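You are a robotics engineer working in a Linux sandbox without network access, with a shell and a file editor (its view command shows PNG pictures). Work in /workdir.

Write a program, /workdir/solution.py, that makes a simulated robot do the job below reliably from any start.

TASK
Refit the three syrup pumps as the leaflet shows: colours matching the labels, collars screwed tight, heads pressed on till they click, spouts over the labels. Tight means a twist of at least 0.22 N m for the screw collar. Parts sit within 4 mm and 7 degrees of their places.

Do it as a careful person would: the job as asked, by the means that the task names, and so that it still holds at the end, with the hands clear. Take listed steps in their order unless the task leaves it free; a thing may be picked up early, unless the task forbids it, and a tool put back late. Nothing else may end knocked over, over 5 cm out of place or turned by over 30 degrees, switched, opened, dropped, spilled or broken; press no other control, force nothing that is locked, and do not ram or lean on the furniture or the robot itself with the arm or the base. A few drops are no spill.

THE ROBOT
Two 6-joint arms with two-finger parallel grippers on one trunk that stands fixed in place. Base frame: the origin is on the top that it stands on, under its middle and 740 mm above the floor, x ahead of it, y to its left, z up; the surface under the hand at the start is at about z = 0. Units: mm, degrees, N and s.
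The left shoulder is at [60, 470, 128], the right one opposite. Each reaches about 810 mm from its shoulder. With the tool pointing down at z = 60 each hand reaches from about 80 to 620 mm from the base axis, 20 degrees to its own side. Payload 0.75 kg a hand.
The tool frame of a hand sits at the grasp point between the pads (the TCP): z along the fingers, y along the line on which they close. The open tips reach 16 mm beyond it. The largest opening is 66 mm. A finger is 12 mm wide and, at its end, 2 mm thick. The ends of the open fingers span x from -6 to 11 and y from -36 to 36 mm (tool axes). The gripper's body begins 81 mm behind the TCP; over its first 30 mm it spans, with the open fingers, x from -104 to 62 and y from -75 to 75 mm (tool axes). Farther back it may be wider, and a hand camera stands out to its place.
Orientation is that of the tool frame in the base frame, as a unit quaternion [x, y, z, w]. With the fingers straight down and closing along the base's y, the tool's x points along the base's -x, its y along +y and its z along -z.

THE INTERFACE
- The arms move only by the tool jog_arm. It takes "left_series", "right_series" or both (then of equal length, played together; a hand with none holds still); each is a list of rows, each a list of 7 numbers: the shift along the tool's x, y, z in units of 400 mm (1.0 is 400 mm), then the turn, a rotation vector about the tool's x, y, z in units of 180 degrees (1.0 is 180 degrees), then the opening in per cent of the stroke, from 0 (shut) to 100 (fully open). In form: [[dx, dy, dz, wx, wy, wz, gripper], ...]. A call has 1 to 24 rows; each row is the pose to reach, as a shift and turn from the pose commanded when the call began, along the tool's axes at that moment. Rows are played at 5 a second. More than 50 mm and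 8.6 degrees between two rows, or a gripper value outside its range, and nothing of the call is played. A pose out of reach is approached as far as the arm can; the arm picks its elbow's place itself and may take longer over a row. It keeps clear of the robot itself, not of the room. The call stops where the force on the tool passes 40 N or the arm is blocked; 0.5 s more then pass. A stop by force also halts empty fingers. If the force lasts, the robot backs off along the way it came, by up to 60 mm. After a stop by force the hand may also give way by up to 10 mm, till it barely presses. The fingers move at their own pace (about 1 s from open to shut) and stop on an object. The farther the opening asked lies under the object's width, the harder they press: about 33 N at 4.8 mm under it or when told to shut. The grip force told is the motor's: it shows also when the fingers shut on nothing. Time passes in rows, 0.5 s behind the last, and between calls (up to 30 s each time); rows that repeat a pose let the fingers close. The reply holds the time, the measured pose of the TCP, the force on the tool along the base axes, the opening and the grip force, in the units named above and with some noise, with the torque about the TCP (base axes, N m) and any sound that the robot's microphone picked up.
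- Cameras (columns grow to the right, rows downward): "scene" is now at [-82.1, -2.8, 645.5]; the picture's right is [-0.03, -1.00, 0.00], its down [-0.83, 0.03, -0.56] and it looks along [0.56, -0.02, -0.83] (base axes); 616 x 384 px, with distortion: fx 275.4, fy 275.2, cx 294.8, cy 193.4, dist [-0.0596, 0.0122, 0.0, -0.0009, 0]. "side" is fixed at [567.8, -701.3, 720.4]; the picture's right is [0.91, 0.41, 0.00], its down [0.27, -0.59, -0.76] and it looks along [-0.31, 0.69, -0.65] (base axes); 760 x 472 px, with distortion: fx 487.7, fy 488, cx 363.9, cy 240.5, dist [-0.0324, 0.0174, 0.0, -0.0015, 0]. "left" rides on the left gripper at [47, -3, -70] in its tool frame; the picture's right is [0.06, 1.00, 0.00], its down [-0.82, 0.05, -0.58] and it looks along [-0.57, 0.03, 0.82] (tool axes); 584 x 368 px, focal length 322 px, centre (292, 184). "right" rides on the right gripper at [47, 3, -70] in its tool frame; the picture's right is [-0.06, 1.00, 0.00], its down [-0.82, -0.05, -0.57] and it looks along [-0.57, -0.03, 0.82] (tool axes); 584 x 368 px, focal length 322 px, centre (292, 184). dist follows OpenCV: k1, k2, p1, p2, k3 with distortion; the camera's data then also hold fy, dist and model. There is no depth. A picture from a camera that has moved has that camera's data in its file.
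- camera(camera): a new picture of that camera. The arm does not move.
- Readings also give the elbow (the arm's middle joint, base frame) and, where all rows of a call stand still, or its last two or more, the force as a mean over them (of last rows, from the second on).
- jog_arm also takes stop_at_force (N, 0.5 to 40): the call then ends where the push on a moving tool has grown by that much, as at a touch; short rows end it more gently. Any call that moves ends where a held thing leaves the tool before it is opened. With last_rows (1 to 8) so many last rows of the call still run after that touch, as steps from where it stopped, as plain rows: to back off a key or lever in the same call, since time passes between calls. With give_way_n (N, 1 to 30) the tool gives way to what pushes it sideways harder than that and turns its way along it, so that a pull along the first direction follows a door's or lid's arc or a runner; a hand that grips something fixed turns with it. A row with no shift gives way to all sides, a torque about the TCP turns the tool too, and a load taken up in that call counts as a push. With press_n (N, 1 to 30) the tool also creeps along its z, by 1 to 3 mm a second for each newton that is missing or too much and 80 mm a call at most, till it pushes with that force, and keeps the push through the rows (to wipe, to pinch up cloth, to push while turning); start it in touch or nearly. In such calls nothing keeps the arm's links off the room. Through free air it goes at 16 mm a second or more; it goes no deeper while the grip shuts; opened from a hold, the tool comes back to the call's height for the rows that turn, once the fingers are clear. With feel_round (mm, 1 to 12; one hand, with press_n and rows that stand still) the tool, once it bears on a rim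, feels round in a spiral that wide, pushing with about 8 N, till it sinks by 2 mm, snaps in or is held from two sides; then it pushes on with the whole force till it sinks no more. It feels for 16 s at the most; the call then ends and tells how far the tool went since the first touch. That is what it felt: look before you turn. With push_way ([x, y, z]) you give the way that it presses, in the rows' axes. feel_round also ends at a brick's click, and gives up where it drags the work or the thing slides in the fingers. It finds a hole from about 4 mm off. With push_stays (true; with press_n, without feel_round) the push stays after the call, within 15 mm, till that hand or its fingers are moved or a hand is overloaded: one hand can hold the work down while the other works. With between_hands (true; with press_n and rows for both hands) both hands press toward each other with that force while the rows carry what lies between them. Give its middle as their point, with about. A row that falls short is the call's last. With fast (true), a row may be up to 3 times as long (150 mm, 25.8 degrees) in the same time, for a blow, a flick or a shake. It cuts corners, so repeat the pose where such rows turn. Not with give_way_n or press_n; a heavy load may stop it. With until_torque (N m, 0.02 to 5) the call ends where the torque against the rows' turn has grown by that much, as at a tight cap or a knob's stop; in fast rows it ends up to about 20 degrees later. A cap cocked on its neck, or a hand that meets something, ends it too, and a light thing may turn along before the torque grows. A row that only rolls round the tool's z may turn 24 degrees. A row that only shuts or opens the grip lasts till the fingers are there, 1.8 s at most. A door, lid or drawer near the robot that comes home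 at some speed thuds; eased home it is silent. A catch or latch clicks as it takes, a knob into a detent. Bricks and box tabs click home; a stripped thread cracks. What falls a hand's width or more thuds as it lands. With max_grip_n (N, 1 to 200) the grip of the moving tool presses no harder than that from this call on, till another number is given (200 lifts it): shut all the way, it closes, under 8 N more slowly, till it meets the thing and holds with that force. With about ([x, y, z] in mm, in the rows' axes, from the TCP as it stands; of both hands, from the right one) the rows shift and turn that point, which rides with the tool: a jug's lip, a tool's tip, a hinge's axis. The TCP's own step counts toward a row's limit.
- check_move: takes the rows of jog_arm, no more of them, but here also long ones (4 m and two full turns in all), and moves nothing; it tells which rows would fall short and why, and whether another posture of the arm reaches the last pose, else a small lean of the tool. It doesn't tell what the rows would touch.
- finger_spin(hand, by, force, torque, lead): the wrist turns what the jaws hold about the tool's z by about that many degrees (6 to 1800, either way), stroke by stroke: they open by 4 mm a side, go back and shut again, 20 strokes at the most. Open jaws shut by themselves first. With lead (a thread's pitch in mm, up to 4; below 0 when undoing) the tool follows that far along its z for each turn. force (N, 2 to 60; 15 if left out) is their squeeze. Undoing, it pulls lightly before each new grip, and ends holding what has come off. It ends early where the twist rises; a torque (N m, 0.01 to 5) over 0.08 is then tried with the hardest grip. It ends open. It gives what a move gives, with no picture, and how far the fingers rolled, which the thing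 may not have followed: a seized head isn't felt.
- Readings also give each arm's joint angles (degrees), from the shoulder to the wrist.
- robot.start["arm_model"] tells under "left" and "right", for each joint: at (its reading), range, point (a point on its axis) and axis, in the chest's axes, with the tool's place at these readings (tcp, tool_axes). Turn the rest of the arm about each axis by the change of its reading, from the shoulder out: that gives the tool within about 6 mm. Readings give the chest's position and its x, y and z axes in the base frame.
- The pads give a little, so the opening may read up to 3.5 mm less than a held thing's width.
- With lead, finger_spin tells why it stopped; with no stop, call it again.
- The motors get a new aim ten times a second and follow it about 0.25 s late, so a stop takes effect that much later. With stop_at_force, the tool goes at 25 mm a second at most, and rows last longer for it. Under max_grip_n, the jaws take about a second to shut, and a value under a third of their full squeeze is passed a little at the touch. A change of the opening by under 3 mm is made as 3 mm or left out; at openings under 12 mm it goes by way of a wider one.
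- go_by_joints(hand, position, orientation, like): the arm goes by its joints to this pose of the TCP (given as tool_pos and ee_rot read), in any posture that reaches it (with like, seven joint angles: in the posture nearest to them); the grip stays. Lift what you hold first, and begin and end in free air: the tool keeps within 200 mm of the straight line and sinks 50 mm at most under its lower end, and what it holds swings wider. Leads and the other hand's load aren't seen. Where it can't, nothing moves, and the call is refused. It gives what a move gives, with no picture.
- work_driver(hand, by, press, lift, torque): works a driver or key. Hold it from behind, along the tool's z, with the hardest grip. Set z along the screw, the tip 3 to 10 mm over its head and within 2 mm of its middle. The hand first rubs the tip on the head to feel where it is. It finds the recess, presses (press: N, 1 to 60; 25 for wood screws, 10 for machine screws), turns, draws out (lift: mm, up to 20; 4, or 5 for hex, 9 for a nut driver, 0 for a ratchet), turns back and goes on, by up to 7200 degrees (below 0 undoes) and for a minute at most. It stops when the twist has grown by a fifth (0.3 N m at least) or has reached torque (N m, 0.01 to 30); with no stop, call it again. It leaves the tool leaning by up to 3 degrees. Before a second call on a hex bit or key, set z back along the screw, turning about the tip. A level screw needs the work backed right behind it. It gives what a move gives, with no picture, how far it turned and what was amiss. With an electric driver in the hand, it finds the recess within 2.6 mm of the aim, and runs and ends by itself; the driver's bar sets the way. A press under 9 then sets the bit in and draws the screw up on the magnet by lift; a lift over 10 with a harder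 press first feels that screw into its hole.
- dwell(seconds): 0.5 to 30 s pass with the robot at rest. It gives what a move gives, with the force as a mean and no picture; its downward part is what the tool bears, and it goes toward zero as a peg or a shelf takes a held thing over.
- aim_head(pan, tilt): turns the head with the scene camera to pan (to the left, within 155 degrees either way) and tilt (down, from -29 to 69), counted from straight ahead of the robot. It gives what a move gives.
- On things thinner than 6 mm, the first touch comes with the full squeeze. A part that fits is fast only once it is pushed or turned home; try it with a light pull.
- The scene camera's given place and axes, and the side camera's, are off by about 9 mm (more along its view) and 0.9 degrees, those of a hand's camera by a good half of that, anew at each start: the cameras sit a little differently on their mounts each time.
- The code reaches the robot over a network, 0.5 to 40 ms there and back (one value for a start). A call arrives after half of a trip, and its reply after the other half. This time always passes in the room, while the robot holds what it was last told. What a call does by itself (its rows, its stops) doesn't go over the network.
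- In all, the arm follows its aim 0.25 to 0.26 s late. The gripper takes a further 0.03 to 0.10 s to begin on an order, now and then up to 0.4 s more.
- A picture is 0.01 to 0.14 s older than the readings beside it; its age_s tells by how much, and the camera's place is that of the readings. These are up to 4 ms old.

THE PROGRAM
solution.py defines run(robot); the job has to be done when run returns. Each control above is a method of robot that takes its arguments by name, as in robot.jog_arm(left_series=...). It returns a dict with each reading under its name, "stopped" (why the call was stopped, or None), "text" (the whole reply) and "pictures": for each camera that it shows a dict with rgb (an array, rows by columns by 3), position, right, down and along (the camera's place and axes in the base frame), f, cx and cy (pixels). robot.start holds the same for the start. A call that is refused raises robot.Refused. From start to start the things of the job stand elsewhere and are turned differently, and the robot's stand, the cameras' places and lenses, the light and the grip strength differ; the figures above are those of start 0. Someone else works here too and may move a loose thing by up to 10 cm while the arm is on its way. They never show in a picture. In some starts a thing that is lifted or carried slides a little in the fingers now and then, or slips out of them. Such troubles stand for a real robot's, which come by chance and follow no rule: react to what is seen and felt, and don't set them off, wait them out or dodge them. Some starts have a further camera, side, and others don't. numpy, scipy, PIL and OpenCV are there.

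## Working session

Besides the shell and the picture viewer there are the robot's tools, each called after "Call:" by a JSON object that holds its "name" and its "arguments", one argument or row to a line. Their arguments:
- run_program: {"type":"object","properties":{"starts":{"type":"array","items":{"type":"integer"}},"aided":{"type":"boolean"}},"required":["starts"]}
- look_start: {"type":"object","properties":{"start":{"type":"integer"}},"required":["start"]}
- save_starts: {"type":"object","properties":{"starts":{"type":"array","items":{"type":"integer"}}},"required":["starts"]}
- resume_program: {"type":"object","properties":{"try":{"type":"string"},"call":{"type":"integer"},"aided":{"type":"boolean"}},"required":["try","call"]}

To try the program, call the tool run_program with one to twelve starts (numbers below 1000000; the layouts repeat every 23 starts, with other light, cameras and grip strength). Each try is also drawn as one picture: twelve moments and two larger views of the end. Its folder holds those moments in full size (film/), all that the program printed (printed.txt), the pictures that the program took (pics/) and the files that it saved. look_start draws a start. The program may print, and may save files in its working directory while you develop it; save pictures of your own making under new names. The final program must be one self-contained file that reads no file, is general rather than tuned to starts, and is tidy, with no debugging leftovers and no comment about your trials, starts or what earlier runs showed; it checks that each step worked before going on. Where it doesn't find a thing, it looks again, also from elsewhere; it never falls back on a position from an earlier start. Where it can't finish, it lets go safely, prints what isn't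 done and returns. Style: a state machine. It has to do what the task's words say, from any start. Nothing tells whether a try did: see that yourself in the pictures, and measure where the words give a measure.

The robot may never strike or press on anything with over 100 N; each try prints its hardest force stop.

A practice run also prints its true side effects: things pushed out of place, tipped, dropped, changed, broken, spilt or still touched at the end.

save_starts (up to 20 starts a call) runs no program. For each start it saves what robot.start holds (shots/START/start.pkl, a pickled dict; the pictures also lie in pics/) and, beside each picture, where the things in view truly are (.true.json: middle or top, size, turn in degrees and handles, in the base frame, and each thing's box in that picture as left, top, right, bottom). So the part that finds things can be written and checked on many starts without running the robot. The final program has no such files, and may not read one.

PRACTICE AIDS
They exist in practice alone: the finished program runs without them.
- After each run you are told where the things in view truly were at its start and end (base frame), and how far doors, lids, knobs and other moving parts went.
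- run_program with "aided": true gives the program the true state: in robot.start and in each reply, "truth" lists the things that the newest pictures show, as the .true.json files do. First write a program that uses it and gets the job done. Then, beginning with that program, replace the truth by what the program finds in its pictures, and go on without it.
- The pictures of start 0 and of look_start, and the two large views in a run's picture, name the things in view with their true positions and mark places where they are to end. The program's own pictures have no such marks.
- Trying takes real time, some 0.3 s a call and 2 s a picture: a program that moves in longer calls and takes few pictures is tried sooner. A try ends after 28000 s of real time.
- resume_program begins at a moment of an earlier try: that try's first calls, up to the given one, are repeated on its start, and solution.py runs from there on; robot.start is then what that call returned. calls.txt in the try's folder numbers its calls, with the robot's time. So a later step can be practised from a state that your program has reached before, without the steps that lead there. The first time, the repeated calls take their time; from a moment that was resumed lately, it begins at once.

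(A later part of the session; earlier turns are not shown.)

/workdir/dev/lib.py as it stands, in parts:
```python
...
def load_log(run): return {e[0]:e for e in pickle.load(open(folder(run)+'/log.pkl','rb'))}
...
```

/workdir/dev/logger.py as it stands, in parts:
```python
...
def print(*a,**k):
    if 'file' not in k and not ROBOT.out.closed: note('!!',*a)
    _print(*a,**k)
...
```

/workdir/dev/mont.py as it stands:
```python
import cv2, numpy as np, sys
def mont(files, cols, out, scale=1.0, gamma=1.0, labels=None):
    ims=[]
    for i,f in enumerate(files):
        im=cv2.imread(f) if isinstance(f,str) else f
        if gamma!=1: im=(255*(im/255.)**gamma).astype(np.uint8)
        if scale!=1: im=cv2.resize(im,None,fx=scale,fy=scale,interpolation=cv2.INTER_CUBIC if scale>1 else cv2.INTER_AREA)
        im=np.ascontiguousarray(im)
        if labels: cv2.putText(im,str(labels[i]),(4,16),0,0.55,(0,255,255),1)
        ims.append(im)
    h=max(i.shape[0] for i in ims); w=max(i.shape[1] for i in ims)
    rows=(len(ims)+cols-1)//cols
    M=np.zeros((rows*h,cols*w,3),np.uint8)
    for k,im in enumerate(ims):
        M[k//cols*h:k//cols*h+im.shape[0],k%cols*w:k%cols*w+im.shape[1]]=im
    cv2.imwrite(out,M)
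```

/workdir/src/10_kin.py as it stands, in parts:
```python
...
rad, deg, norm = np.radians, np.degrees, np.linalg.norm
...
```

Call:
{"name": "run_program", "arguments": {
  "starts": [113,114,115,116,117,118,119,120,121,122,123,124],
  "aided": true
}}

```text
start 113: the program ran to its end; ended at 1055 s after 577 calls; force stops 0; side effects: none; picture: runs/033_start113/film.png
truly, at the start (base frame, mm): pump barrel middle [426.0, 417.0, 66.0], turned -97.0 degrees; pump spring middle [211.0, 384.0, 33.0], turned -63.0 degrees; orange plunger middle [185.0, 304.0, 31.0], turned -63.0 degrees; pump barrel middle [419.0, 357.0, 66.0], turned -97.0 degrees; pump spring middle [238.0, 331.0, 33.0], turned -63.0 degrees; green plunger middle [212.0, 250.0, 31.0], turned -63.0 degrees; pump barrel middle [412.0, 298.0, 66.0], turned -97.0 degrees; pump spring middle [265.0, 277.0, 33.0], turned -63.0 degrees; pink plunger middle [158.0, 357.0, 31.0], turned -63.0 degrees; screw collar middle [175.0, -175.0, 18.0], turned 120.0 degrees; orange pump head middle [312.0, -337.0, 12.0], turned -110.0 degrees; screw collar middle [91.0, -212.0, 18.0], turned 119.0 degrees; green pump head middle [351.0, -60.0, 12.0], turned -96.0 degrees; screw collar middle [153.0, -367.0, 18.0], turned 91.0 degrees; pink pump head middle [315.0, -227.0, 12.0], turned -37.0 degrees; drying stand middle [419.0, 357.0, 50.0], turned -97.0 degrees
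truly, at the end (base frame, mm): pump barrel middle [234.0, 141.0, 84.0], turned -150.0 degrees; pump spring middle [234.0, -40.0, 108.0], turned -70.0 degrees; orange plunger middle [234.0, 141.0, 154.0], turned 11.0 degrees; pump barrel middle [235.0, -40.0, 84.0], turned -149.0 degrees; pump spring middle [234.0, 51.0, 108.0], turned -106.0 degrees; green plunger middle [234.0, 51.0, 154.0], turned -82.0 degrees; pump barrel middle [234.0, 51.0, 84.0], turned -118.0 degrees; pump spring middle [234.0, 141.0, 108.0], turned -83.0 degrees; pink plunger middle [235.0, -40.0, 154.0], turned 50.0 degrees; screw collar middle [234.0, 141.0, 124.0], turned 122.0 degrees; orange pump head middle [216.0, 141.0, 181.0], turned -89.0 degrees; screw collar middle [234.0, 51.0, 124.0], turned 42.0 degrees; green pump head middle [216.0, 51.0, 180.0], turned -90.0 degrees; screw collar middle [235.0, -39.0, 124.0], turned -146.0 degrees; pink pump head middle [217.0, -40.0, 180.0], turned -90.0 degrees; drying stand middle [417.0, 360.0, 50.0], turned -97.0 degrees
carry: the right hand lost its load
set_down: the right hand lost its load
All three pumps are refitted.
calls 577 real 845 cpu 107

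start 114: the program ran to its end; ended at 919 s after 508 calls; force stops 0; side effects: none; picture: runs/033_start114/film.png
truly, at the start (base frame, mm): pump barrel middle [24.0, -251.0, 66.0], turned 102.0 degrees; pump spring middle [211.0, -361.0, 33.0], turned 97.0 degrees; orange plunger middle [263.0, -294.0, 31.0], turned 97.0 degrees; pump barrel middle [11.0, -192.0, 66.0], turned 102.0 degrees; pump spring middle [204.0, -302.0, 33.0], turned 97.0 degrees; green plunger middle [256.0, -235.0, 31.0], turned 97.0 degrees; pump barrel middle [-1.0, -134.0, 66.0], turned 102.0 degrees; pump spring middle [196.0, -242.0, 33.0], turned 97.0 degrees; pink plunger middle [271.0, -354.0, 31.0], turned 97.0 degrees; screw collar middle [293.0, 183.0, 18.0], turned -59.0 degrees; orange pump head middle [-10.0, 279.0, 12.0], turned 63.0 degrees; screw collar middle [207.0, 276.0, 18.0], turned -82.0 degrees; green pump head middle [73.0, 206.0, 12.0], turned 121.0 degrees; screw collar middle [284.0, 411.0, 18.0], turned -105.0 degrees; pink pump head middle [120.0, 272.0, 12.0], turned 86.0 degrees; syrup station middle [165.0, 0.0, 59.0], turned 90.0 degrees
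truly, at the end (base frame, mm): pump barrel middle [165.0, 0.0, 84.0], turned -50.0 degrees; pump spring middle [165.0, 90.0, 108.0], turned 41.0 degrees; orange plunger middle [164.0, -90.0, 154.0], turned 127.0 degrees; pump barrel middle [165.0, 90.0, 84.0], turned -1.0 degrees; pump spring middle [164.0, -1.0, 108.0], turned 127.0 degrees; green plunger middle [164.0, 0.0, 154.0], turned 128.0 degrees; pump barrel middle [164.0, -90.0, 84.0], turned 105.0 degrees; pump spring middle [165.0, -90.0, 108.0], turned 120.0 degrees; pink plunger middle [165.0, 89.0, 154.0], turned 140.0 degrees; screw collar middle [165.0, -90.0, 124.0], turned -97.0 degrees; orange pump head middle [183.0, -90.0, 180.0], turned 90.0 degrees; screw collar middle [165.0, 90.0, 124.0], turned 176.0 degrees; green pump head middle [183.0, 1.0, 180.0], turned 90.0 degrees; screw collar middle [165.0, 0.0, 124.0], turned -174.0 degrees; pink pump head middle [184.0, 89.0, 180.0], turned 89.0 degrees; peg board middle [230.0, -300.0, 13.0], turned 97.0 degrees
carry: the left hand lost its load
All three pumps are refitted.
calls 508 real 727 cpu 69

start 115: the program ran to its end; ended at 1236 s after 657 calls; force stops 0; side effects: none; picture: runs/033_start115/film.png
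truly, at the start (base frame, mm): pump barrel middle [393.0, 357.0, 66.0], turned -59.0 degrees; pump spring middle [133.0, 227.0, 33.0], turned -97.0 degrees; orange plunger middle [66.0, 175.0, 31.0], turned -97.0 degrees; pump barrel middle [424.0, 305.0, 66.0], turned -59.0 degrees; pump spring middle [126.0, 167.0, 33.0], turned -97.0 degrees; green plunger middle [59.0, 115.0, 31.0], turned -97.0 degrees; pump barrel middle [454.0, 253.0, 66.0], turned -59.0 degrees; pump spring middle [119.0, 108.0, 33.0], turned -97.0 degrees; pink plunger middle [73.0, 234.0, 31.0], turned -97.0 degrees; screw collar middle [218.0, -183.0, 18.0], turned 90.0 degrees; orange pump head middle [386.0, -273.0, 12.0], turned -115.0 degrees; screw collar middle [187.0, -302.0, 18.0], turned 107.0 degrees; green pump head middle [351.0, -123.0, 12.0], turned -85.0 degrees; screw collar middle [199.0, -422.0, 18.0], turned 125.0 degrees; pink pump head middle [287.0, -328.0, 12.0], turned -61.0 degrees; drying stand middle [424.0, 305.0, 50.0], turned -59.0 degrees
truly, at the end (base frame, mm): pump barrel middle [235.0, 90.0, 84.0], turned -103.0 degrees; pump spring middle [235.0, 90.0, 108.0], turned -92.0 degrees; orange plunger middle [235.0, 90.0, 154.0], turned -71.0 degrees; pump barrel middle [235.0, -90.0, 84.0], turned -115.0 degrees; pump spring middle [236.0, 0.0, 108.0], turned -53.0 degrees; green plunger middle [235.0, 0.0, 154.0], turned -21.0 degrees; pump barrel middle [235.0, 0.0, 84.0], turned -3.0 degrees; pump spring middle [234.0, -90.0, 108.0], turned -141.0 degrees; pink plunger middle [234.0, -90.0, 154.0], turned -28.0 degrees; screw collar middle [235.0, 90.0, 124.0], turned 83.0 degrees; orange pump head middle [217.0, 90.0, 180.0], turned -90.0 degrees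; screw collar middle [235.0, 0.0, 124.0], turned 79.0 degrees; green pump head middle [217.0, 0.0, 180.0], turned -90.0 degrees; screw collar middle [235.0, -90.0, 124.0], turned 53.0 degrees; pink pump head middle [216.0, -90.0, 181.0], turned -90.0 degrees; drying stand middle [424.0, 304.0, 50.0], turned -60.0 degrees
carry: the left hand lost its load
insert: the right hand lost its load
check: the pink plunger isn't on the pink pump
carry: the right hand lost its load
check: the pink head isn't on the pink pump
All three pumps are refitted.
calls 657 real 1001 cpu 112

start 116: the program ran to its end; ended at 926 s after 537 calls; force stops 0; side effects: none; picture: runs/033_start116/film.png
truly, at the start (base frame, mm): pump barrel middle [408.0, 223.0, 66.0], turned -71.0 degrees; pump spring middle [289.0, 372.0, 33.0], turned -91.0 degrees; orange plunger middle [228.0, 313.0, 31.0], turned -91.0 degrees; pump barrel middle [428.0, 166.0, 66.0], turned -71.0 degrees; pump spring middle [288.0, 312.0, 33.0], turned -91.0 degrees; green plunger middle [227.0, 253.0, 31.0], turned -91.0 degrees; pump barrel middle [447.0, 109.0, 66.0], turned -71.0 degrees; pump spring middle [287.0, 252.0, 33.0], turned -91.0 degrees; pink plunger middle [229.0, 373.0, 31.0], turned -91.0 degrees; screw collar middle [199.0, -225.0, 18.0], turned 81.0 degrees; orange pump head middle [417.0, -317.0, 12.0], turned -91.0 degrees; screw collar middle [80.0, -196.0, 18.0], turned 122.0 degrees; green pump head middle [356.0, -83.0, 12.0], turned -72.0 degrees; screw collar middle [90.0, -320.0, 18.0], turned 103.0 degrees; pink pump head middle [336.0, -252.0, 12.0], turned -44.0 degrees; drying stand middle [428.0, 166.0, 50.0], turned -71.0 degrees
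truly, at the end (base frame, mm): pump barrel middle [233.0, 93.0, 84.0], turned -99.0 degrees; pump spring middle [234.0, -86.0, 108.0], turned -145.0 degrees; orange plunger middle [234.0, 93.0, 154.0], turned -119.0 degrees; pump barrel middle [234.0, -87.0, 84.0], turned -117.0 degrees; pump spring middle [234.0, 93.0, 108.0], turned -124.0 degrees; green plunger middle [235.0, 1.0, 154.0], turned 20.0 degrees; pump barrel middle [234.0, 1.0, 84.0], turned -144.0 degrees; pump spring middle [234.0, 1.0, 108.0], turned -108.0 degrees; pink plunger middle [234.0, -87.0, 154.0], turned -103.0 degrees; screw collar middle [234.0, 2.0, 124.0], turned 81.0 degrees; orange pump head middle [215.0, 93.0, 180.0], turned -90.0 degrees; screw collar middle [234.0, 92.0, 124.0], turned 133.0 degrees; green pump head middle [216.0, 1.0, 180.0], turned -90.0 degrees; screw collar middle [234.0, -88.0, 124.0], turned -144.0 degrees; pink pump head middle [216.0, -87.0, 180.0], turned -91.0 degrees; peg board middle [254.0, 312.0, 13.0], turned -90.0 degrees
All three pumps are refitted.
calls 537 real 779 cpu 71

start 117: the program ran to its end; ended at 833 s after 483 calls; force stops 0; side effects: none; picture: runs/033_start117/film.png
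truly, at the start (base frame, mm): pump barrel middle [363.0, 240.0, 66.0], turned -59.0 degrees; pump spring middle [234.0, 360.0, 33.0], turned -82.0 degrees; orange plunger middle [183.0, 292.0, 31.0], turned -82.0 degrees; pump barrel middle [394.0, 189.0, 66.0], turned -59.0 degrees; pump spring middle [242.0, 301.0, 33.0], turned -82.0 degrees; green plunger middle [191.0, 233.0, 31.0], turned -82.0 degrees; pump barrel middle [425.0, 137.0, 66.0], turned -59.0 degrees; pump spring middle [251.0, 242.0, 33.0], turned -82.0 degrees; pink plunger middle [175.0, 352.0, 31.0], turned -82.0 degrees; screw collar middle [128.0, -205.0, 18.0], turned 78.0 degrees; orange pump head middle [355.0, -367.0, 12.0], turned -94.0 degrees; screw collar middle [206.0, -203.0, 18.0], turned 89.0 degrees; green pump head middle [301.0, -221.0, 12.0], turned -52.0 degrees; screw collar middle [100.0, -339.0, 18.0], turned 125.0 degrees; pink pump head middle [396.0, -253.0, 12.0], turned -98.0 degrees; syrup station middle [235.0, 0.0, 59.0], turned -90.0 degrees
truly, at the end (base frame, mm): pump barrel middle [235.0, 90.0, 84.0], turned 139.0 degrees; pump spring middle [236.0, 1.0, 108.0], turned -126.0 degrees; orange plunger middle [235.0, 91.0, 154.0], turned 126.0 degrees; pump barrel middle [234.0, -90.0, 84.0], turned -90.0 degrees; pump spring middle [235.0, 90.0, 108.0], turned 133.0 degrees; green plunger middle [235.0, 0.0, 154.0], turned -88.0 degrees; pump barrel middle [235.0, 0.0, 84.0], turned -111.0 degrees; pump spring middle [235.0, -91.0, 108.0], turned -99.0 degrees; pink plunger middle [234.0, -90.0, 154.0], turned 8.0 degrees; screw collar middle [235.0, 0.0, 124.0], turned 17.0 degrees; orange pump head middle [217.0, 91.0, 180.0], turned -90.0 degrees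; screw collar middle [235.0, 90.0, 124.0], turned 96.0 degrees; green pump head middle [216.0, 0.0, 181.0], turned -90.0 degrees; screw collar middle [235.0, -90.0, 124.0], turned -112.0 degrees; pink pump head middle [216.0, -90.0, 180.0], turned -91.0 degrees; peg board middle [211.0, 299.0, 13.0], turned -82.0 degrees
All three pumps are refitted.
calls 483 real 688 cpu 43

start 118: the program ran to its end; ended at 897 s after 528 calls; force stops 0; side effects: none; picture: runs/033_start118/film.png
truly, at the start (base frame, mm): pump barrel middle [445.0, 274.0, 66.0], turned -93.0 degrees; pump spring middle [295.0, 334.0, 33.0], turned -97.0 degrees; orange plunger middle [228.0, 282.0, 31.0], turned -97.0 degrees; pump barrel middle [442.0, 214.0, 66.0], turned -93.0 degrees; pump spring middle [287.0, 275.0, 33.0], turned -97.0 degrees; green plunger middle [220.0, 223.0, 31.0], turned -97.0 degrees; pump barrel middle [439.0, 154.0, 66.0], turned -93.0 degrees; pump spring middle [279.0, 215.0, 33.0], turned -97.0 degrees; pink plunger middle [235.0, 342.0, 31.0], turned -97.0 degrees; screw collar middle [92.0, -93.0, 18.0], turned 113.0 degrees; orange pump head middle [303.0, -400.0, 12.0], turned -121.0 degrees; screw collar middle [213.0, -266.0, 18.0], turned 90.0 degrees; green pump head middle [355.0, -230.0, 12.0], turned -84.0 degrees; screw collar middle [178.0, -359.0, 18.0], turned 80.0 degrees; pink pump head middle [289.0, -286.0, 12.0], turned -79.0 degrees; syrup station middle [235.0, 0.0, 59.0], turned -90.0 degrees
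truly, at the end (base frame, mm): pump barrel middle [234.0, -90.0, 84.0], turned -139.0 degrees; pump spring middle [236.0, 91.0, 108.0], turned -126.0 degrees; orange plunger middle [236.0, 90.0, 154.0], turned -112.0 degrees; pump barrel middle [234.0, -1.0, 84.0], turned -143.0 degrees; pump spring middle [233.0, -90.0, 108.0], turned -135.0 degrees; green plunger middle [234.0, -1.0, 154.0], turned -111.0 degrees; pump spring middle [234.0, 0.0, 108.0], turned -122.0 degrees; pink plunger middle [234.0, -89.0, 154.0], turned -111.0 degrees; screw collar middle [235.0, 90.0, 124.0], turned 125.0 degrees; orange pump head middle [217.0, 90.0, 180.0], turned -91.0 degrees; screw collar middle [235.0, 0.0, 124.0], turned 103.0 degrees; green pump head middle [216.0, -1.0, 180.0], turned -90.0 degrees; screw collar middle [234.0, -90.0, 124.0], turned -49.0 degrees; pink pump head middle [216.0, -90.0, 181.0], turned -90.0 degrees; peg board middle [256.0, 280.0, 13.0], turned -97.0 degrees; drying stand middle [442.0, 218.0, 50.0], turned -93.0 degrees
All three pumps are refitted.
calls 528 real 748 cpu 61

start 119: the program ran to its end; ended at 830 s after 498 calls; force stops 0; side effects: none; picture: runs/033_start119/film.png
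truly, at the start (base frame, mm): pump barrel middle [341.0, 394.0, 66.0], turned -80.0 degrees; pump spring middle [188.0, 318.0, 33.0], turned -87.0 degrees; orange plunger middle [131.0, 255.0, 31.0], turned -87.0 degrees; pump barrel middle [351.0, 335.0, 66.0], turned -80.0 degrees; pump spring middle [191.0, 258.0, 33.0], turned -87.0 degrees; green plunger middle [134.0, 195.0, 31.0], turned -87.0 degrees; pump barrel middle [362.0, 276.0, 66.0], turned -80.0 degrees; pump spring middle [194.0, 199.0, 33.0], turned -87.0 degrees; pink plunger middle [128.0, 315.0, 31.0], turned -87.0 degrees; screw collar middle [140.0, -133.0, 18.0], turned 120.0 degrees; orange pump head middle [324.0, -402.0, 12.0], turned -84.0 degrees; screw collar middle [103.0, -253.0, 18.0], turned 96.0 degrees; green pump head middle [278.0, -221.0, 12.0], turned -82.0 degrees; screw collar middle [189.0, -245.0, 18.0], turned 116.0 degrees; pink pump head middle [213.0, -327.0, 12.0], turned -36.0 degrees; drying stand middle [351.0, 335.0, 50.0], turned -80.0 degrees
truly, at the end (base frame, mm): pump barrel middle [235.0, 0.0, 84.0], turned -143.0 degrees; pump spring middle [235.0, -91.0, 108.0], turned -34.0 degrees; orange plunger middle [235.0, 90.0, 154.0], turned 16.0 degrees; pump barrel middle [235.0, -91.0, 84.0], turned -132.0 degrees; pump spring middle [234.0, 90.0, 108.0], turned -106.0 degrees; green plunger middle [235.0, 0.0, 154.0], turned -83.0 degrees; pump barrel middle [235.0, 90.0, 84.0], turned -112.0 degrees; pump spring middle [235.0, -1.0, 108.0], turned -92.0 degrees; pink plunger middle [235.0, -91.0, 154.0], turned 29.0 degrees; screw collar middle [235.0, 90.0, 124.0], turned 82.0 degrees; orange pump head middle [217.0, 90.0, 180.0], turned -90.0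 degrees; screw collar middle [235.0, -90.0, 124.0], turned -22.0 degrees; green pump head middle [217.0, 0.0, 181.0], turned -89.0 degrees; screw collar middle [235.0, 0.0, 124.0], turned 117.0 degrees; pink pump head middle [217.0, -91.0, 180.0], turned -90.0 degrees; drying stand middle [350.0, 339.0, 50.0], turned -80.0 degrees
All three pumps are refitted.
calls 498 real 681 cpu 47

start 120: the program ran to its end; ended at 827 s after 473 calls; force stops 0; side effects: none; picture: runs/033_start120/film.png
truly, at the start (base frame, mm): pump barrel middle [416.0, 374.0, 66.0], turned -111.0 degrees; pump spring middle [243.0, 349.0, 33.0], turned -100.0 degrees; orange plunger middle [173.0, 300.0, 31.0], turned -100.0 degrees; pump barrel middle [394.0, 318.0, 66.0], turned -111.0 degrees; pump spring middle [232.0, 290.0, 33.0], turned -100.0 degrees; green plunger middle [162.0, 241.0, 31.0], turned -100.0 degrees; pump barrel middle [372.0, 263.0, 66.0], turned -111.0 degrees; pump spring middle [221.0, 231.0, 33.0], turned -100.0 degrees; pink plunger middle [183.0, 359.0, 31.0], turned -100.0 degrees; screw collar middle [116.0, -108.0, 18.0], turned 116.0 degrees; orange pump head middle [254.0, -399.0, 12.0], turned -94.0 degrees; screw collar middle [210.0, -246.0, 18.0], turned 92.0 degrees; green pump head middle [327.0, -204.0, 12.0], turned -95.0 degrees; screw collar middle [82.0, -258.0, 18.0], turned 100.0 degrees; pink pump head middle [243.0, -324.0, 12.0], turned -70.0 degrees; syrup station middle [235.0, 0.0, 59.0], turned -90.0 degrees
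truly, at the end (base frame, mm): pump barrel middle [235.0, 90.0, 84.0], turned -170.0 degrees; pump spring middle [236.0, 0.0, 108.0], turned -144.0 degrees; orange plunger middle [235.0, 89.0, 154.0], turned -5.0 degrees; pump barrel middle [235.0, -90.0, 84.0], turned -161.0 degrees; pump spring middle [235.0, -91.0, 108.0], turned -111.0 degrees; green plunger middle [236.0, -1.0, 154.0], turned -122.0 degrees; pump barrel middle [235.0, -1.0, 84.0], turned -153.0 degrees; pump spring middle [235.0, 89.0, 108.0], turned -107.0 degrees; pink plunger middle [235.0, -91.0, 154.0], turned -11.0 degrees; screw collar middle [235.0, 90.0, 124.0], turned 97.0 degrees; orange pump head middle [217.0, 89.0, 180.0], turned -90.0 degrees; screw collar middle [235.0, 0.0, 124.0], turned 89.0 degrees; green pump head middle [218.0, -1.0, 181.0], turned -90.0 degrees; screw collar middle [235.0, -90.0, 124.0], turned -40.0 degrees; pink pump head middle [217.0, -91.0, 180.0], turned -90.0 degrees; drying stand middle [393.0, 319.0, 50.0], turned -112.0 degrees
All three pumps are refitted.
calls 473 real 678 cpu 57

start 121: the program ran to its end; ended at 848 s after 486 calls; force stops 0; side effects: none; picture: runs/033_start121/film.png
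truly, at the start (base frame, mm): pump barrel middle [404.0, 369.0, 66.0], turned -76.0 degrees; pump spring middle [212.0, 370.0, 33.0], turned -69.0 degrees; orange plunger middle [178.0, 293.0, 31.0], turned -69.0 degrees; pump barrel middle [418.0, 311.0, 66.0], turned -76.0 degrees; pump spring middle [234.0, 314.0, 33.0], turned -69.0 degrees; green plunger middle [200.0, 237.0, 31.0], turned -69.0 degrees; pump barrel middle [433.0, 252.0, 66.0], turned -76.0 degrees; pump spring middle [256.0, 259.0, 33.0], turned -69.0 degrees; pink plunger middle [156.0, 348.0, 31.0], turned -69.0 degrees; screw collar middle [100.0, -222.0, 18.0], turned 103.0 degrees; orange pump head middle [281.0, -408.0, 12.0], turned -144.0 degrees; screw collar middle [219.0, -211.0, 18.0], turned 75.0 degrees; green pump head middle [323.0, -190.0, 12.0], turned -76.0 degrees; screw collar middle [164.0, -342.0, 18.0], turned 62.0 degrees; pink pump head middle [433.0, -211.0, 12.0], turned -92.0 degrees; syrup station middle [235.0, 0.0, 59.0], turned -90.0 degrees
truly, at the end (base frame, mm): pump barrel middle [235.0, 91.0, 84.0], turned -118.0 degrees; pump spring middle [235.0, -90.0, 108.0], turned 0.0 degrees; orange plunger middle [235.0, 91.0, 154.0], turned 8.0 degrees; pump barrel middle [236.0, -90.0, 84.0], turned -117.0 degrees; pump spring middle [236.0, 1.0, 108.0], turned -95.0 degrees; green plunger middle [236.0, 0.0, 154.0], turned -82.0 degrees; pump spring middle [235.0, 91.0, 108.0], turned -90.0 degrees; pink plunger middle [236.0, -90.0, 154.0], turned 38.0 degrees; screw collar middle [235.0, 0.0, 124.0], turned 45.0 degrees; orange pump head middle [217.0, 91.0, 180.0], turned -90.0 degrees; screw collar middle [235.0, 90.0, 124.0], turned 59.0 degrees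; green pump head middle [218.0, 0.0, 180.0], turned -90.0 degrees; screw collar middle [235.0, -90.0, 124.0], turned -67.0 degrees; pink pump head middle [218.0, -91.0, 181.0], turned -89.0 degrees; drying stand middle [417.0, 316.0, 50.0], turned -76.0 degrees; peg board middle [204.0, 307.0, 13.0], turned -68.0 degrees
All three pumps are refitted.
calls 486 real 709 cpu 47

start 122: the program ran to its end; ended at 999 s after 573 calls; force stops 0; side effects: none; picture: runs/033_start122/film.png
truly, at the start (base frame, mm): pump barrel middle [442.0, 313.0, 66.0], turned -84.0 degrees; pump spring middle [167.0, 346.0, 33.0], turned -73.0 degrees; orange plunger middle [127.0, 272.0, 31.0], turned -73.0 degrees; pump barrel middle [448.0, 253.0, 66.0], turned -84.0 degrees; pump spring middle [184.0, 289.0, 33.0], turned -73.0 degrees; green plunger middle [144.0, 214.0, 31.0], turned -73.0 degrees; pump barrel middle [454.0, 194.0, 66.0], turned -84.0 degrees; pump spring middle [201.0, 232.0, 33.0], turned -73.0 degrees; pink plunger middle [110.0, 329.0, 31.0], turned -73.0 degrees; screw collar middle [119.0, -117.0, 18.0], turned 100.0 degrees; orange pump head middle [386.0, -331.0, 12.0], turned -149.0 degrees; screw collar middle [191.0, -233.0, 18.0], turned 102.0 degrees; green pump head middle [357.0, -96.0, 12.0], turned -120.0 degrees; screw collar middle [91.0, -315.0, 18.0], turned 62.0 degrees; pink pump head middle [194.0, -338.0, 12.0], turned -72.0 degrees; syrup station middle [235.0, 0.0, 59.0], turned -90.0 degrees
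truly, at the end (base frame, mm): pump spring middle [234.0, -90.0, 108.0], turned 36.0 degrees; orange plunger middle [235.0, 90.0, 154.0], turned 36.0 degrees; pump barrel middle [234.0, -90.0, 84.0], turned -119.0 degrees; pump spring middle [235.0, 0.0, 108.0], turned 2.0 degrees; green plunger middle [235.0, 0.0, 154.0], turned 35.0 degrees; pump barrel middle [235.0, 0.0, 84.0], turned -150.0 degrees; pump spring middle [235.0, 90.0, 108.0], turned -82.0 degrees; pink plunger middle [234.0, -91.0, 154.0], turned 79.0 degrees; screw collar middle [235.0, 90.0, 124.0], turned 83.0 degrees; orange pump head middle [216.0, 90.0, 180.0], turned -90.0 degrees; screw collar middle [235.0, -90.0, 124.0], turned -58.0 degrees; green pump head middle [217.0, 0.0, 181.0], turned -90.0 degrees; screw collar middle [235.0, 0.0, 124.0], turned -106.0 degrees; pink pump head middle [216.0, -90.0, 180.0], turned -90.0 degrees; drying stand middle [448.0, 253.0, 50.0], turned -84.0 degrees; peg board middle [153.0, 282.0, 13.0], turned -73.0 degrees
carry: the left hand lost its load
take_over: the green plunger doesn't show from nearer by
take_over: the fingers haven't caught the green plunger
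approach: the collar isn't where it was
All three pumps are refitted.
calls 573 real 815 cpu 68

start 123: the program ran to its end; ended at 912 s after 514 calls; force stops 0; side effects: none; picture: runs/033_start123/film.png
truly, at the start (base frame, mm): pump barrel middle [427.0, 316.0, 66.0], turned -124.0 degrees; pump spring middle [234.0, 376.0, 33.0], turned -80.0 degrees; orange plunger middle [185.0, 307.0, 31.0], turned -80.0 degrees; pump barrel middle [394.0, 266.0, 66.0], turned -124.0 degrees; pump spring middle [244.0, 317.0, 33.0], turned -80.0 degrees; green plunger middle [195.0, 248.0, 31.0], turned -80.0 degrees; pump barrel middle [361.0, 216.0, 66.0], turned -124.0 degrees; pump spring middle [254.0, 258.0, 33.0], turned -80.0 degrees; pink plunger middle [175.0, 366.0, 31.0], turned -80.0 degrees; screw collar middle [212.0, -213.0, 18.0], turned 122.0 degrees; orange pump head middle [350.0, -371.0, 12.0], turned -114.0 degrees; screw collar middle [78.0, -271.0, 18.0], turned 58.0 degrees; green pump head middle [353.0, -152.0, 12.0], turned -67.0 degrees; screw collar middle [181.0, -419.0, 18.0], turned 111.0 degrees; pink pump head middle [378.0, -219.0, 12.0], turned -78.0 degrees; drying stand middle [394.0, 266.0, 50.0], turned -124.0 degrees
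truly, at the end (base frame, mm): pump barrel middle [234.0, -90.0, 84.0], turned 149.0 degrees; pump spring middle [234.0, -91.0, 108.0], turned -101.0 degrees; orange plunger middle [235.0, 89.0, 154.0], turned -17.0 degrees; pump barrel middle [234.0, -1.0, 84.0], turned -26.0 degrees; pump spring middle [234.0, 89.0, 108.0], turned -96.0 degrees; green plunger middle [235.0, -1.0, 154.0], turned 52.0 degrees; pump barrel middle [234.0, 90.0, 84.0], turned -151.0 degrees; pump spring middle [234.0, -1.0, 108.0], turned 45.0 degrees; pink plunger middle [234.0, -90.0, 154.0], turned 108.0 degrees; screw collar middle [234.0, 90.0, 124.0], turned 102.0 degrees; orange pump head middle [217.0, 89.0, 180.0], turned -90.0 degrees; screw collar middle [234.0, 0.0, 124.0], turned -44.0 degrees; green pump head middle [216.0, -1.0, 180.0], turned -90.0 degrees; screw collar middle [234.0, -90.0, 124.0], turned 1.0 degrees; pink pump head middle [216.0, -89.0, 181.0], turned -90.0 degrees; drying stand middle [392.0, 267.0, 50.0], turned -123.0 degrees
pick: the left hand lost its load
approach: the right arm didn't get there: out of reach
approach: the green head needs another grasp
All three pumps are refitted.
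calls 514 real 746 cpu 53

start 124: the program ran to its end; ended at 799 s after 470 calls; force stops 0; side effects: none; picture: runs/033_start124/film.png
truly, at the start (base frame, mm): pump barrel middle [395.0, 270.0, 66.0], turned -75.0 degrees; pump spring middle [196.0, 387.0, 33.0], turned -55.0 degrees; orange plunger middle [181.0, 304.0, 31.0], turned -55.0 degrees; pump barrel middle [411.0, 212.0, 66.0], turned -75.0 degrees; pump spring middle [230.0, 338.0, 33.0], turned -55.0 degrees; green plunger middle [215.0, 255.0, 31.0], turned -55.0 degrees; pump barrel middle [427.0, 154.0, 66.0], turned -75.0 degrees; pump spring middle [264.0, 289.0, 33.0], turned -55.0 degrees; pink plunger middle [146.0, 353.0, 31.0], turned -55.0 degrees; screw collar middle [96.0, -179.0, 18.0], turned 59.0 degrees; orange pump head middle [417.0, -363.0, 12.0], turned -143.0 degrees; screw collar middle [183.0, -316.0, 18.0], turned 85.0 degrees; green pump head middle [248.0, -192.0, 12.0], turned -126.0 degrees; screw collar middle [108.0, -308.0, 18.0], turned 56.0 degrees; pink pump head middle [296.0, -259.0, 12.0], turned -81.0 degrees; drying stand middle [411.0, 212.0, 50.0], turned -75.0 degrees
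truly, at the end (base frame, mm): pump barrel middle [235.0, 91.0, 84.0], turned -112.0 degrees; pump spring middle [235.0, -90.0, 108.0], turned 36.0 degrees; orange plunger middle [235.0, 91.0, 154.0], turned 18.0 degrees; pump barrel middle [235.0, -89.0, 84.0], turned -110.0 degrees; pump spring middle [236.0, -1.0, 108.0], turned -73.0 degrees; green plunger middle [235.0, -1.0, 154.0], turned -68.0 degrees; pump barrel middle [235.0, -1.0, 84.0], turned -129.0 degrees; pump spring middle [235.0, 90.0, 108.0], turned -75.0 degrees; pink plunger middle [235.0, -90.0, 154.0], turned 68.0 degrees; screw collar middle [235.0, 90.0, 124.0], turned 69.0 degrees; orange pump head middle [217.0, 91.0, 180.0], turned -91.0 degrees; screw collar middle [235.0, 0.0, 124.0], turned 19.0 degrees; green pump head middle [217.0, -1.0, 181.0], turned -90.0 degrees; screw collar middle [235.0, -90.0, 124.0], turned -74.0 degrees; pink pump head middle [217.0, -90.0, 180.0], turned -90.0 degrees; peg board middle [203.0, 323.0, 13.0], turned -55.0 degrees
approach: the orange head needs another grasp
All three pumps are refitted.
calls 470 real 666 cpu 46
```

```bash
cd /workdir/dev; cat > x9.py <<'EOF'
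from lib import *
for run in sys.argv[1:]:
  for F in sorted(glob.glob(f'/workdir/runs/{run}*')):
    run_=os.path.basename(F); log=load_log(run_)
    st={}
    for l in open(F+'/notes.txt'):
        w=l.split()
        if len(w)>2 and w[1]=='==':
            if w[2]=='choose' and len(w)>3: job=' '.join(w[3:])
            st[int(w[0])]=(w[2],job if 'job' in dir() else '')
    first_=last=None; ev=[]
    for n in sorted(log):
        for t in log[n][3].get('truth',[]):
            if 'station' in t['name']:
                c=np.array(t['centre'][:2])
                if first_ is None: first_=last=c
                if norm(c-last)>=1.4: ev.append((n,st[max(k for k in st if k<n)],(c-last).tolist())); last=c
                end=c
    if ev: print(run_,end-first_,ev)
EOF
python3 x9.py 032_ 033_; grep -B14 -A3 "!! take_over" ../runs/033_start122/notes.txt | cut -c1-150 | head -50
```

```text
032_start104 [-1.  2.] [(368, ('screw', 'collar green'), [-1.0, 2.0])]
033_start113 [-1.  1.] [(291, ('screw', 'collar orange'), [-1.0, 1.0])]
033_start116 [-1.  2.] [(375, ('screw', 'collar green'), [-1.0, 2.0])]
234 == choose green plunger green
234 plan green plunger green [-83.1 267.9   9.4] 21.83 left [0. 0. 5.] [1.  0.2 0. ] None
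234 == approach
234 stray [-68.4 246.5   7.5] 94.31 truth ([-64.0, 244.0, 7.0], 94)
236 sighted 0.80 0.75 [-0.   0.1 -0.7 -1.  -0.7 -0.2]
238 second 0.81 [ 0.4 -0.3 -1.8 -1.3 -0.8 -0.8]
242 == pick
243 gripped 14.40 [ 0.8  0.1 -1.3]
244 == present
244 meeting [209.6  29.2 369.9] [-0.1  0.  -1. ] 20.62
246 held 0.29 [-0.  -0.2 -0.9] [ 0.  10.2 -0.2]
246 == take_over
248 sighted 0.20 0.25 [ 6.3 -3.4 -2.3 -2.1 -0.1 -0.8]
250 second 0.19 [ 0.9 -0.3  0.2 -0.1 -1.6 -1.7]
252 !! take_over: the green plunger doesn't show from nearer by
252 == recover
253 == present
253 meeting [209.6  29.2 369.9] [-0.1  0.  -1. ] 20.62
256 held 0.31 [ 0.  -0.2 -1. ] [ 0.  12.6 -0.1]
256 == take_over
258 sighted 0.36 0.34 [ 7.  -1.6  2.2  3.  -1.4 -1.2]
260 second 0.37 [ 1.5  0.6  0.3  0.8 -1.4 -1.9]
265 !! take_over: the fingers haven't caught the green plunger
265 == recover
266 == present
266 meeting [247.   34.5 295.4] [ 0.1  0.1 -1. ] 23.77
```

```bash
cd /workdir && ls && cat build.sh && wc -l src/* solution.py && ls old
```

```text
build.sh
dev
old
pics
runs
shots
solution.py
src
start0
#!/bin/bash
# ./build.sh dev/logger.py -> dev build;  ./build.sh -> final build without the dev hooks
cd /workdir
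if [ $# = 0 ]; then cat src/*.py | grep -vE '^ *(note|enter)\(.*\)$' > solution.py; else cat src/*.py "$@" > solution.py; fi
python3 -m py_compile solution.py && rm -rf __pycache__
   192 src/10_kin.py
   286 src/12_vision.py
   239 src/14_shapes.py
    79 src/16_calib.py
    78 src/18_room.py
   210 src/20_arm.py
   269 src/30_cell.py
   335 src/34_stock.py
   180 src/40_plan.py
   609 src/50_machine.py
  2553 solution.py
  5030 total
solution_030.py
src_023
src_024
src_028
src_030
src_before_strays
src_v1
```

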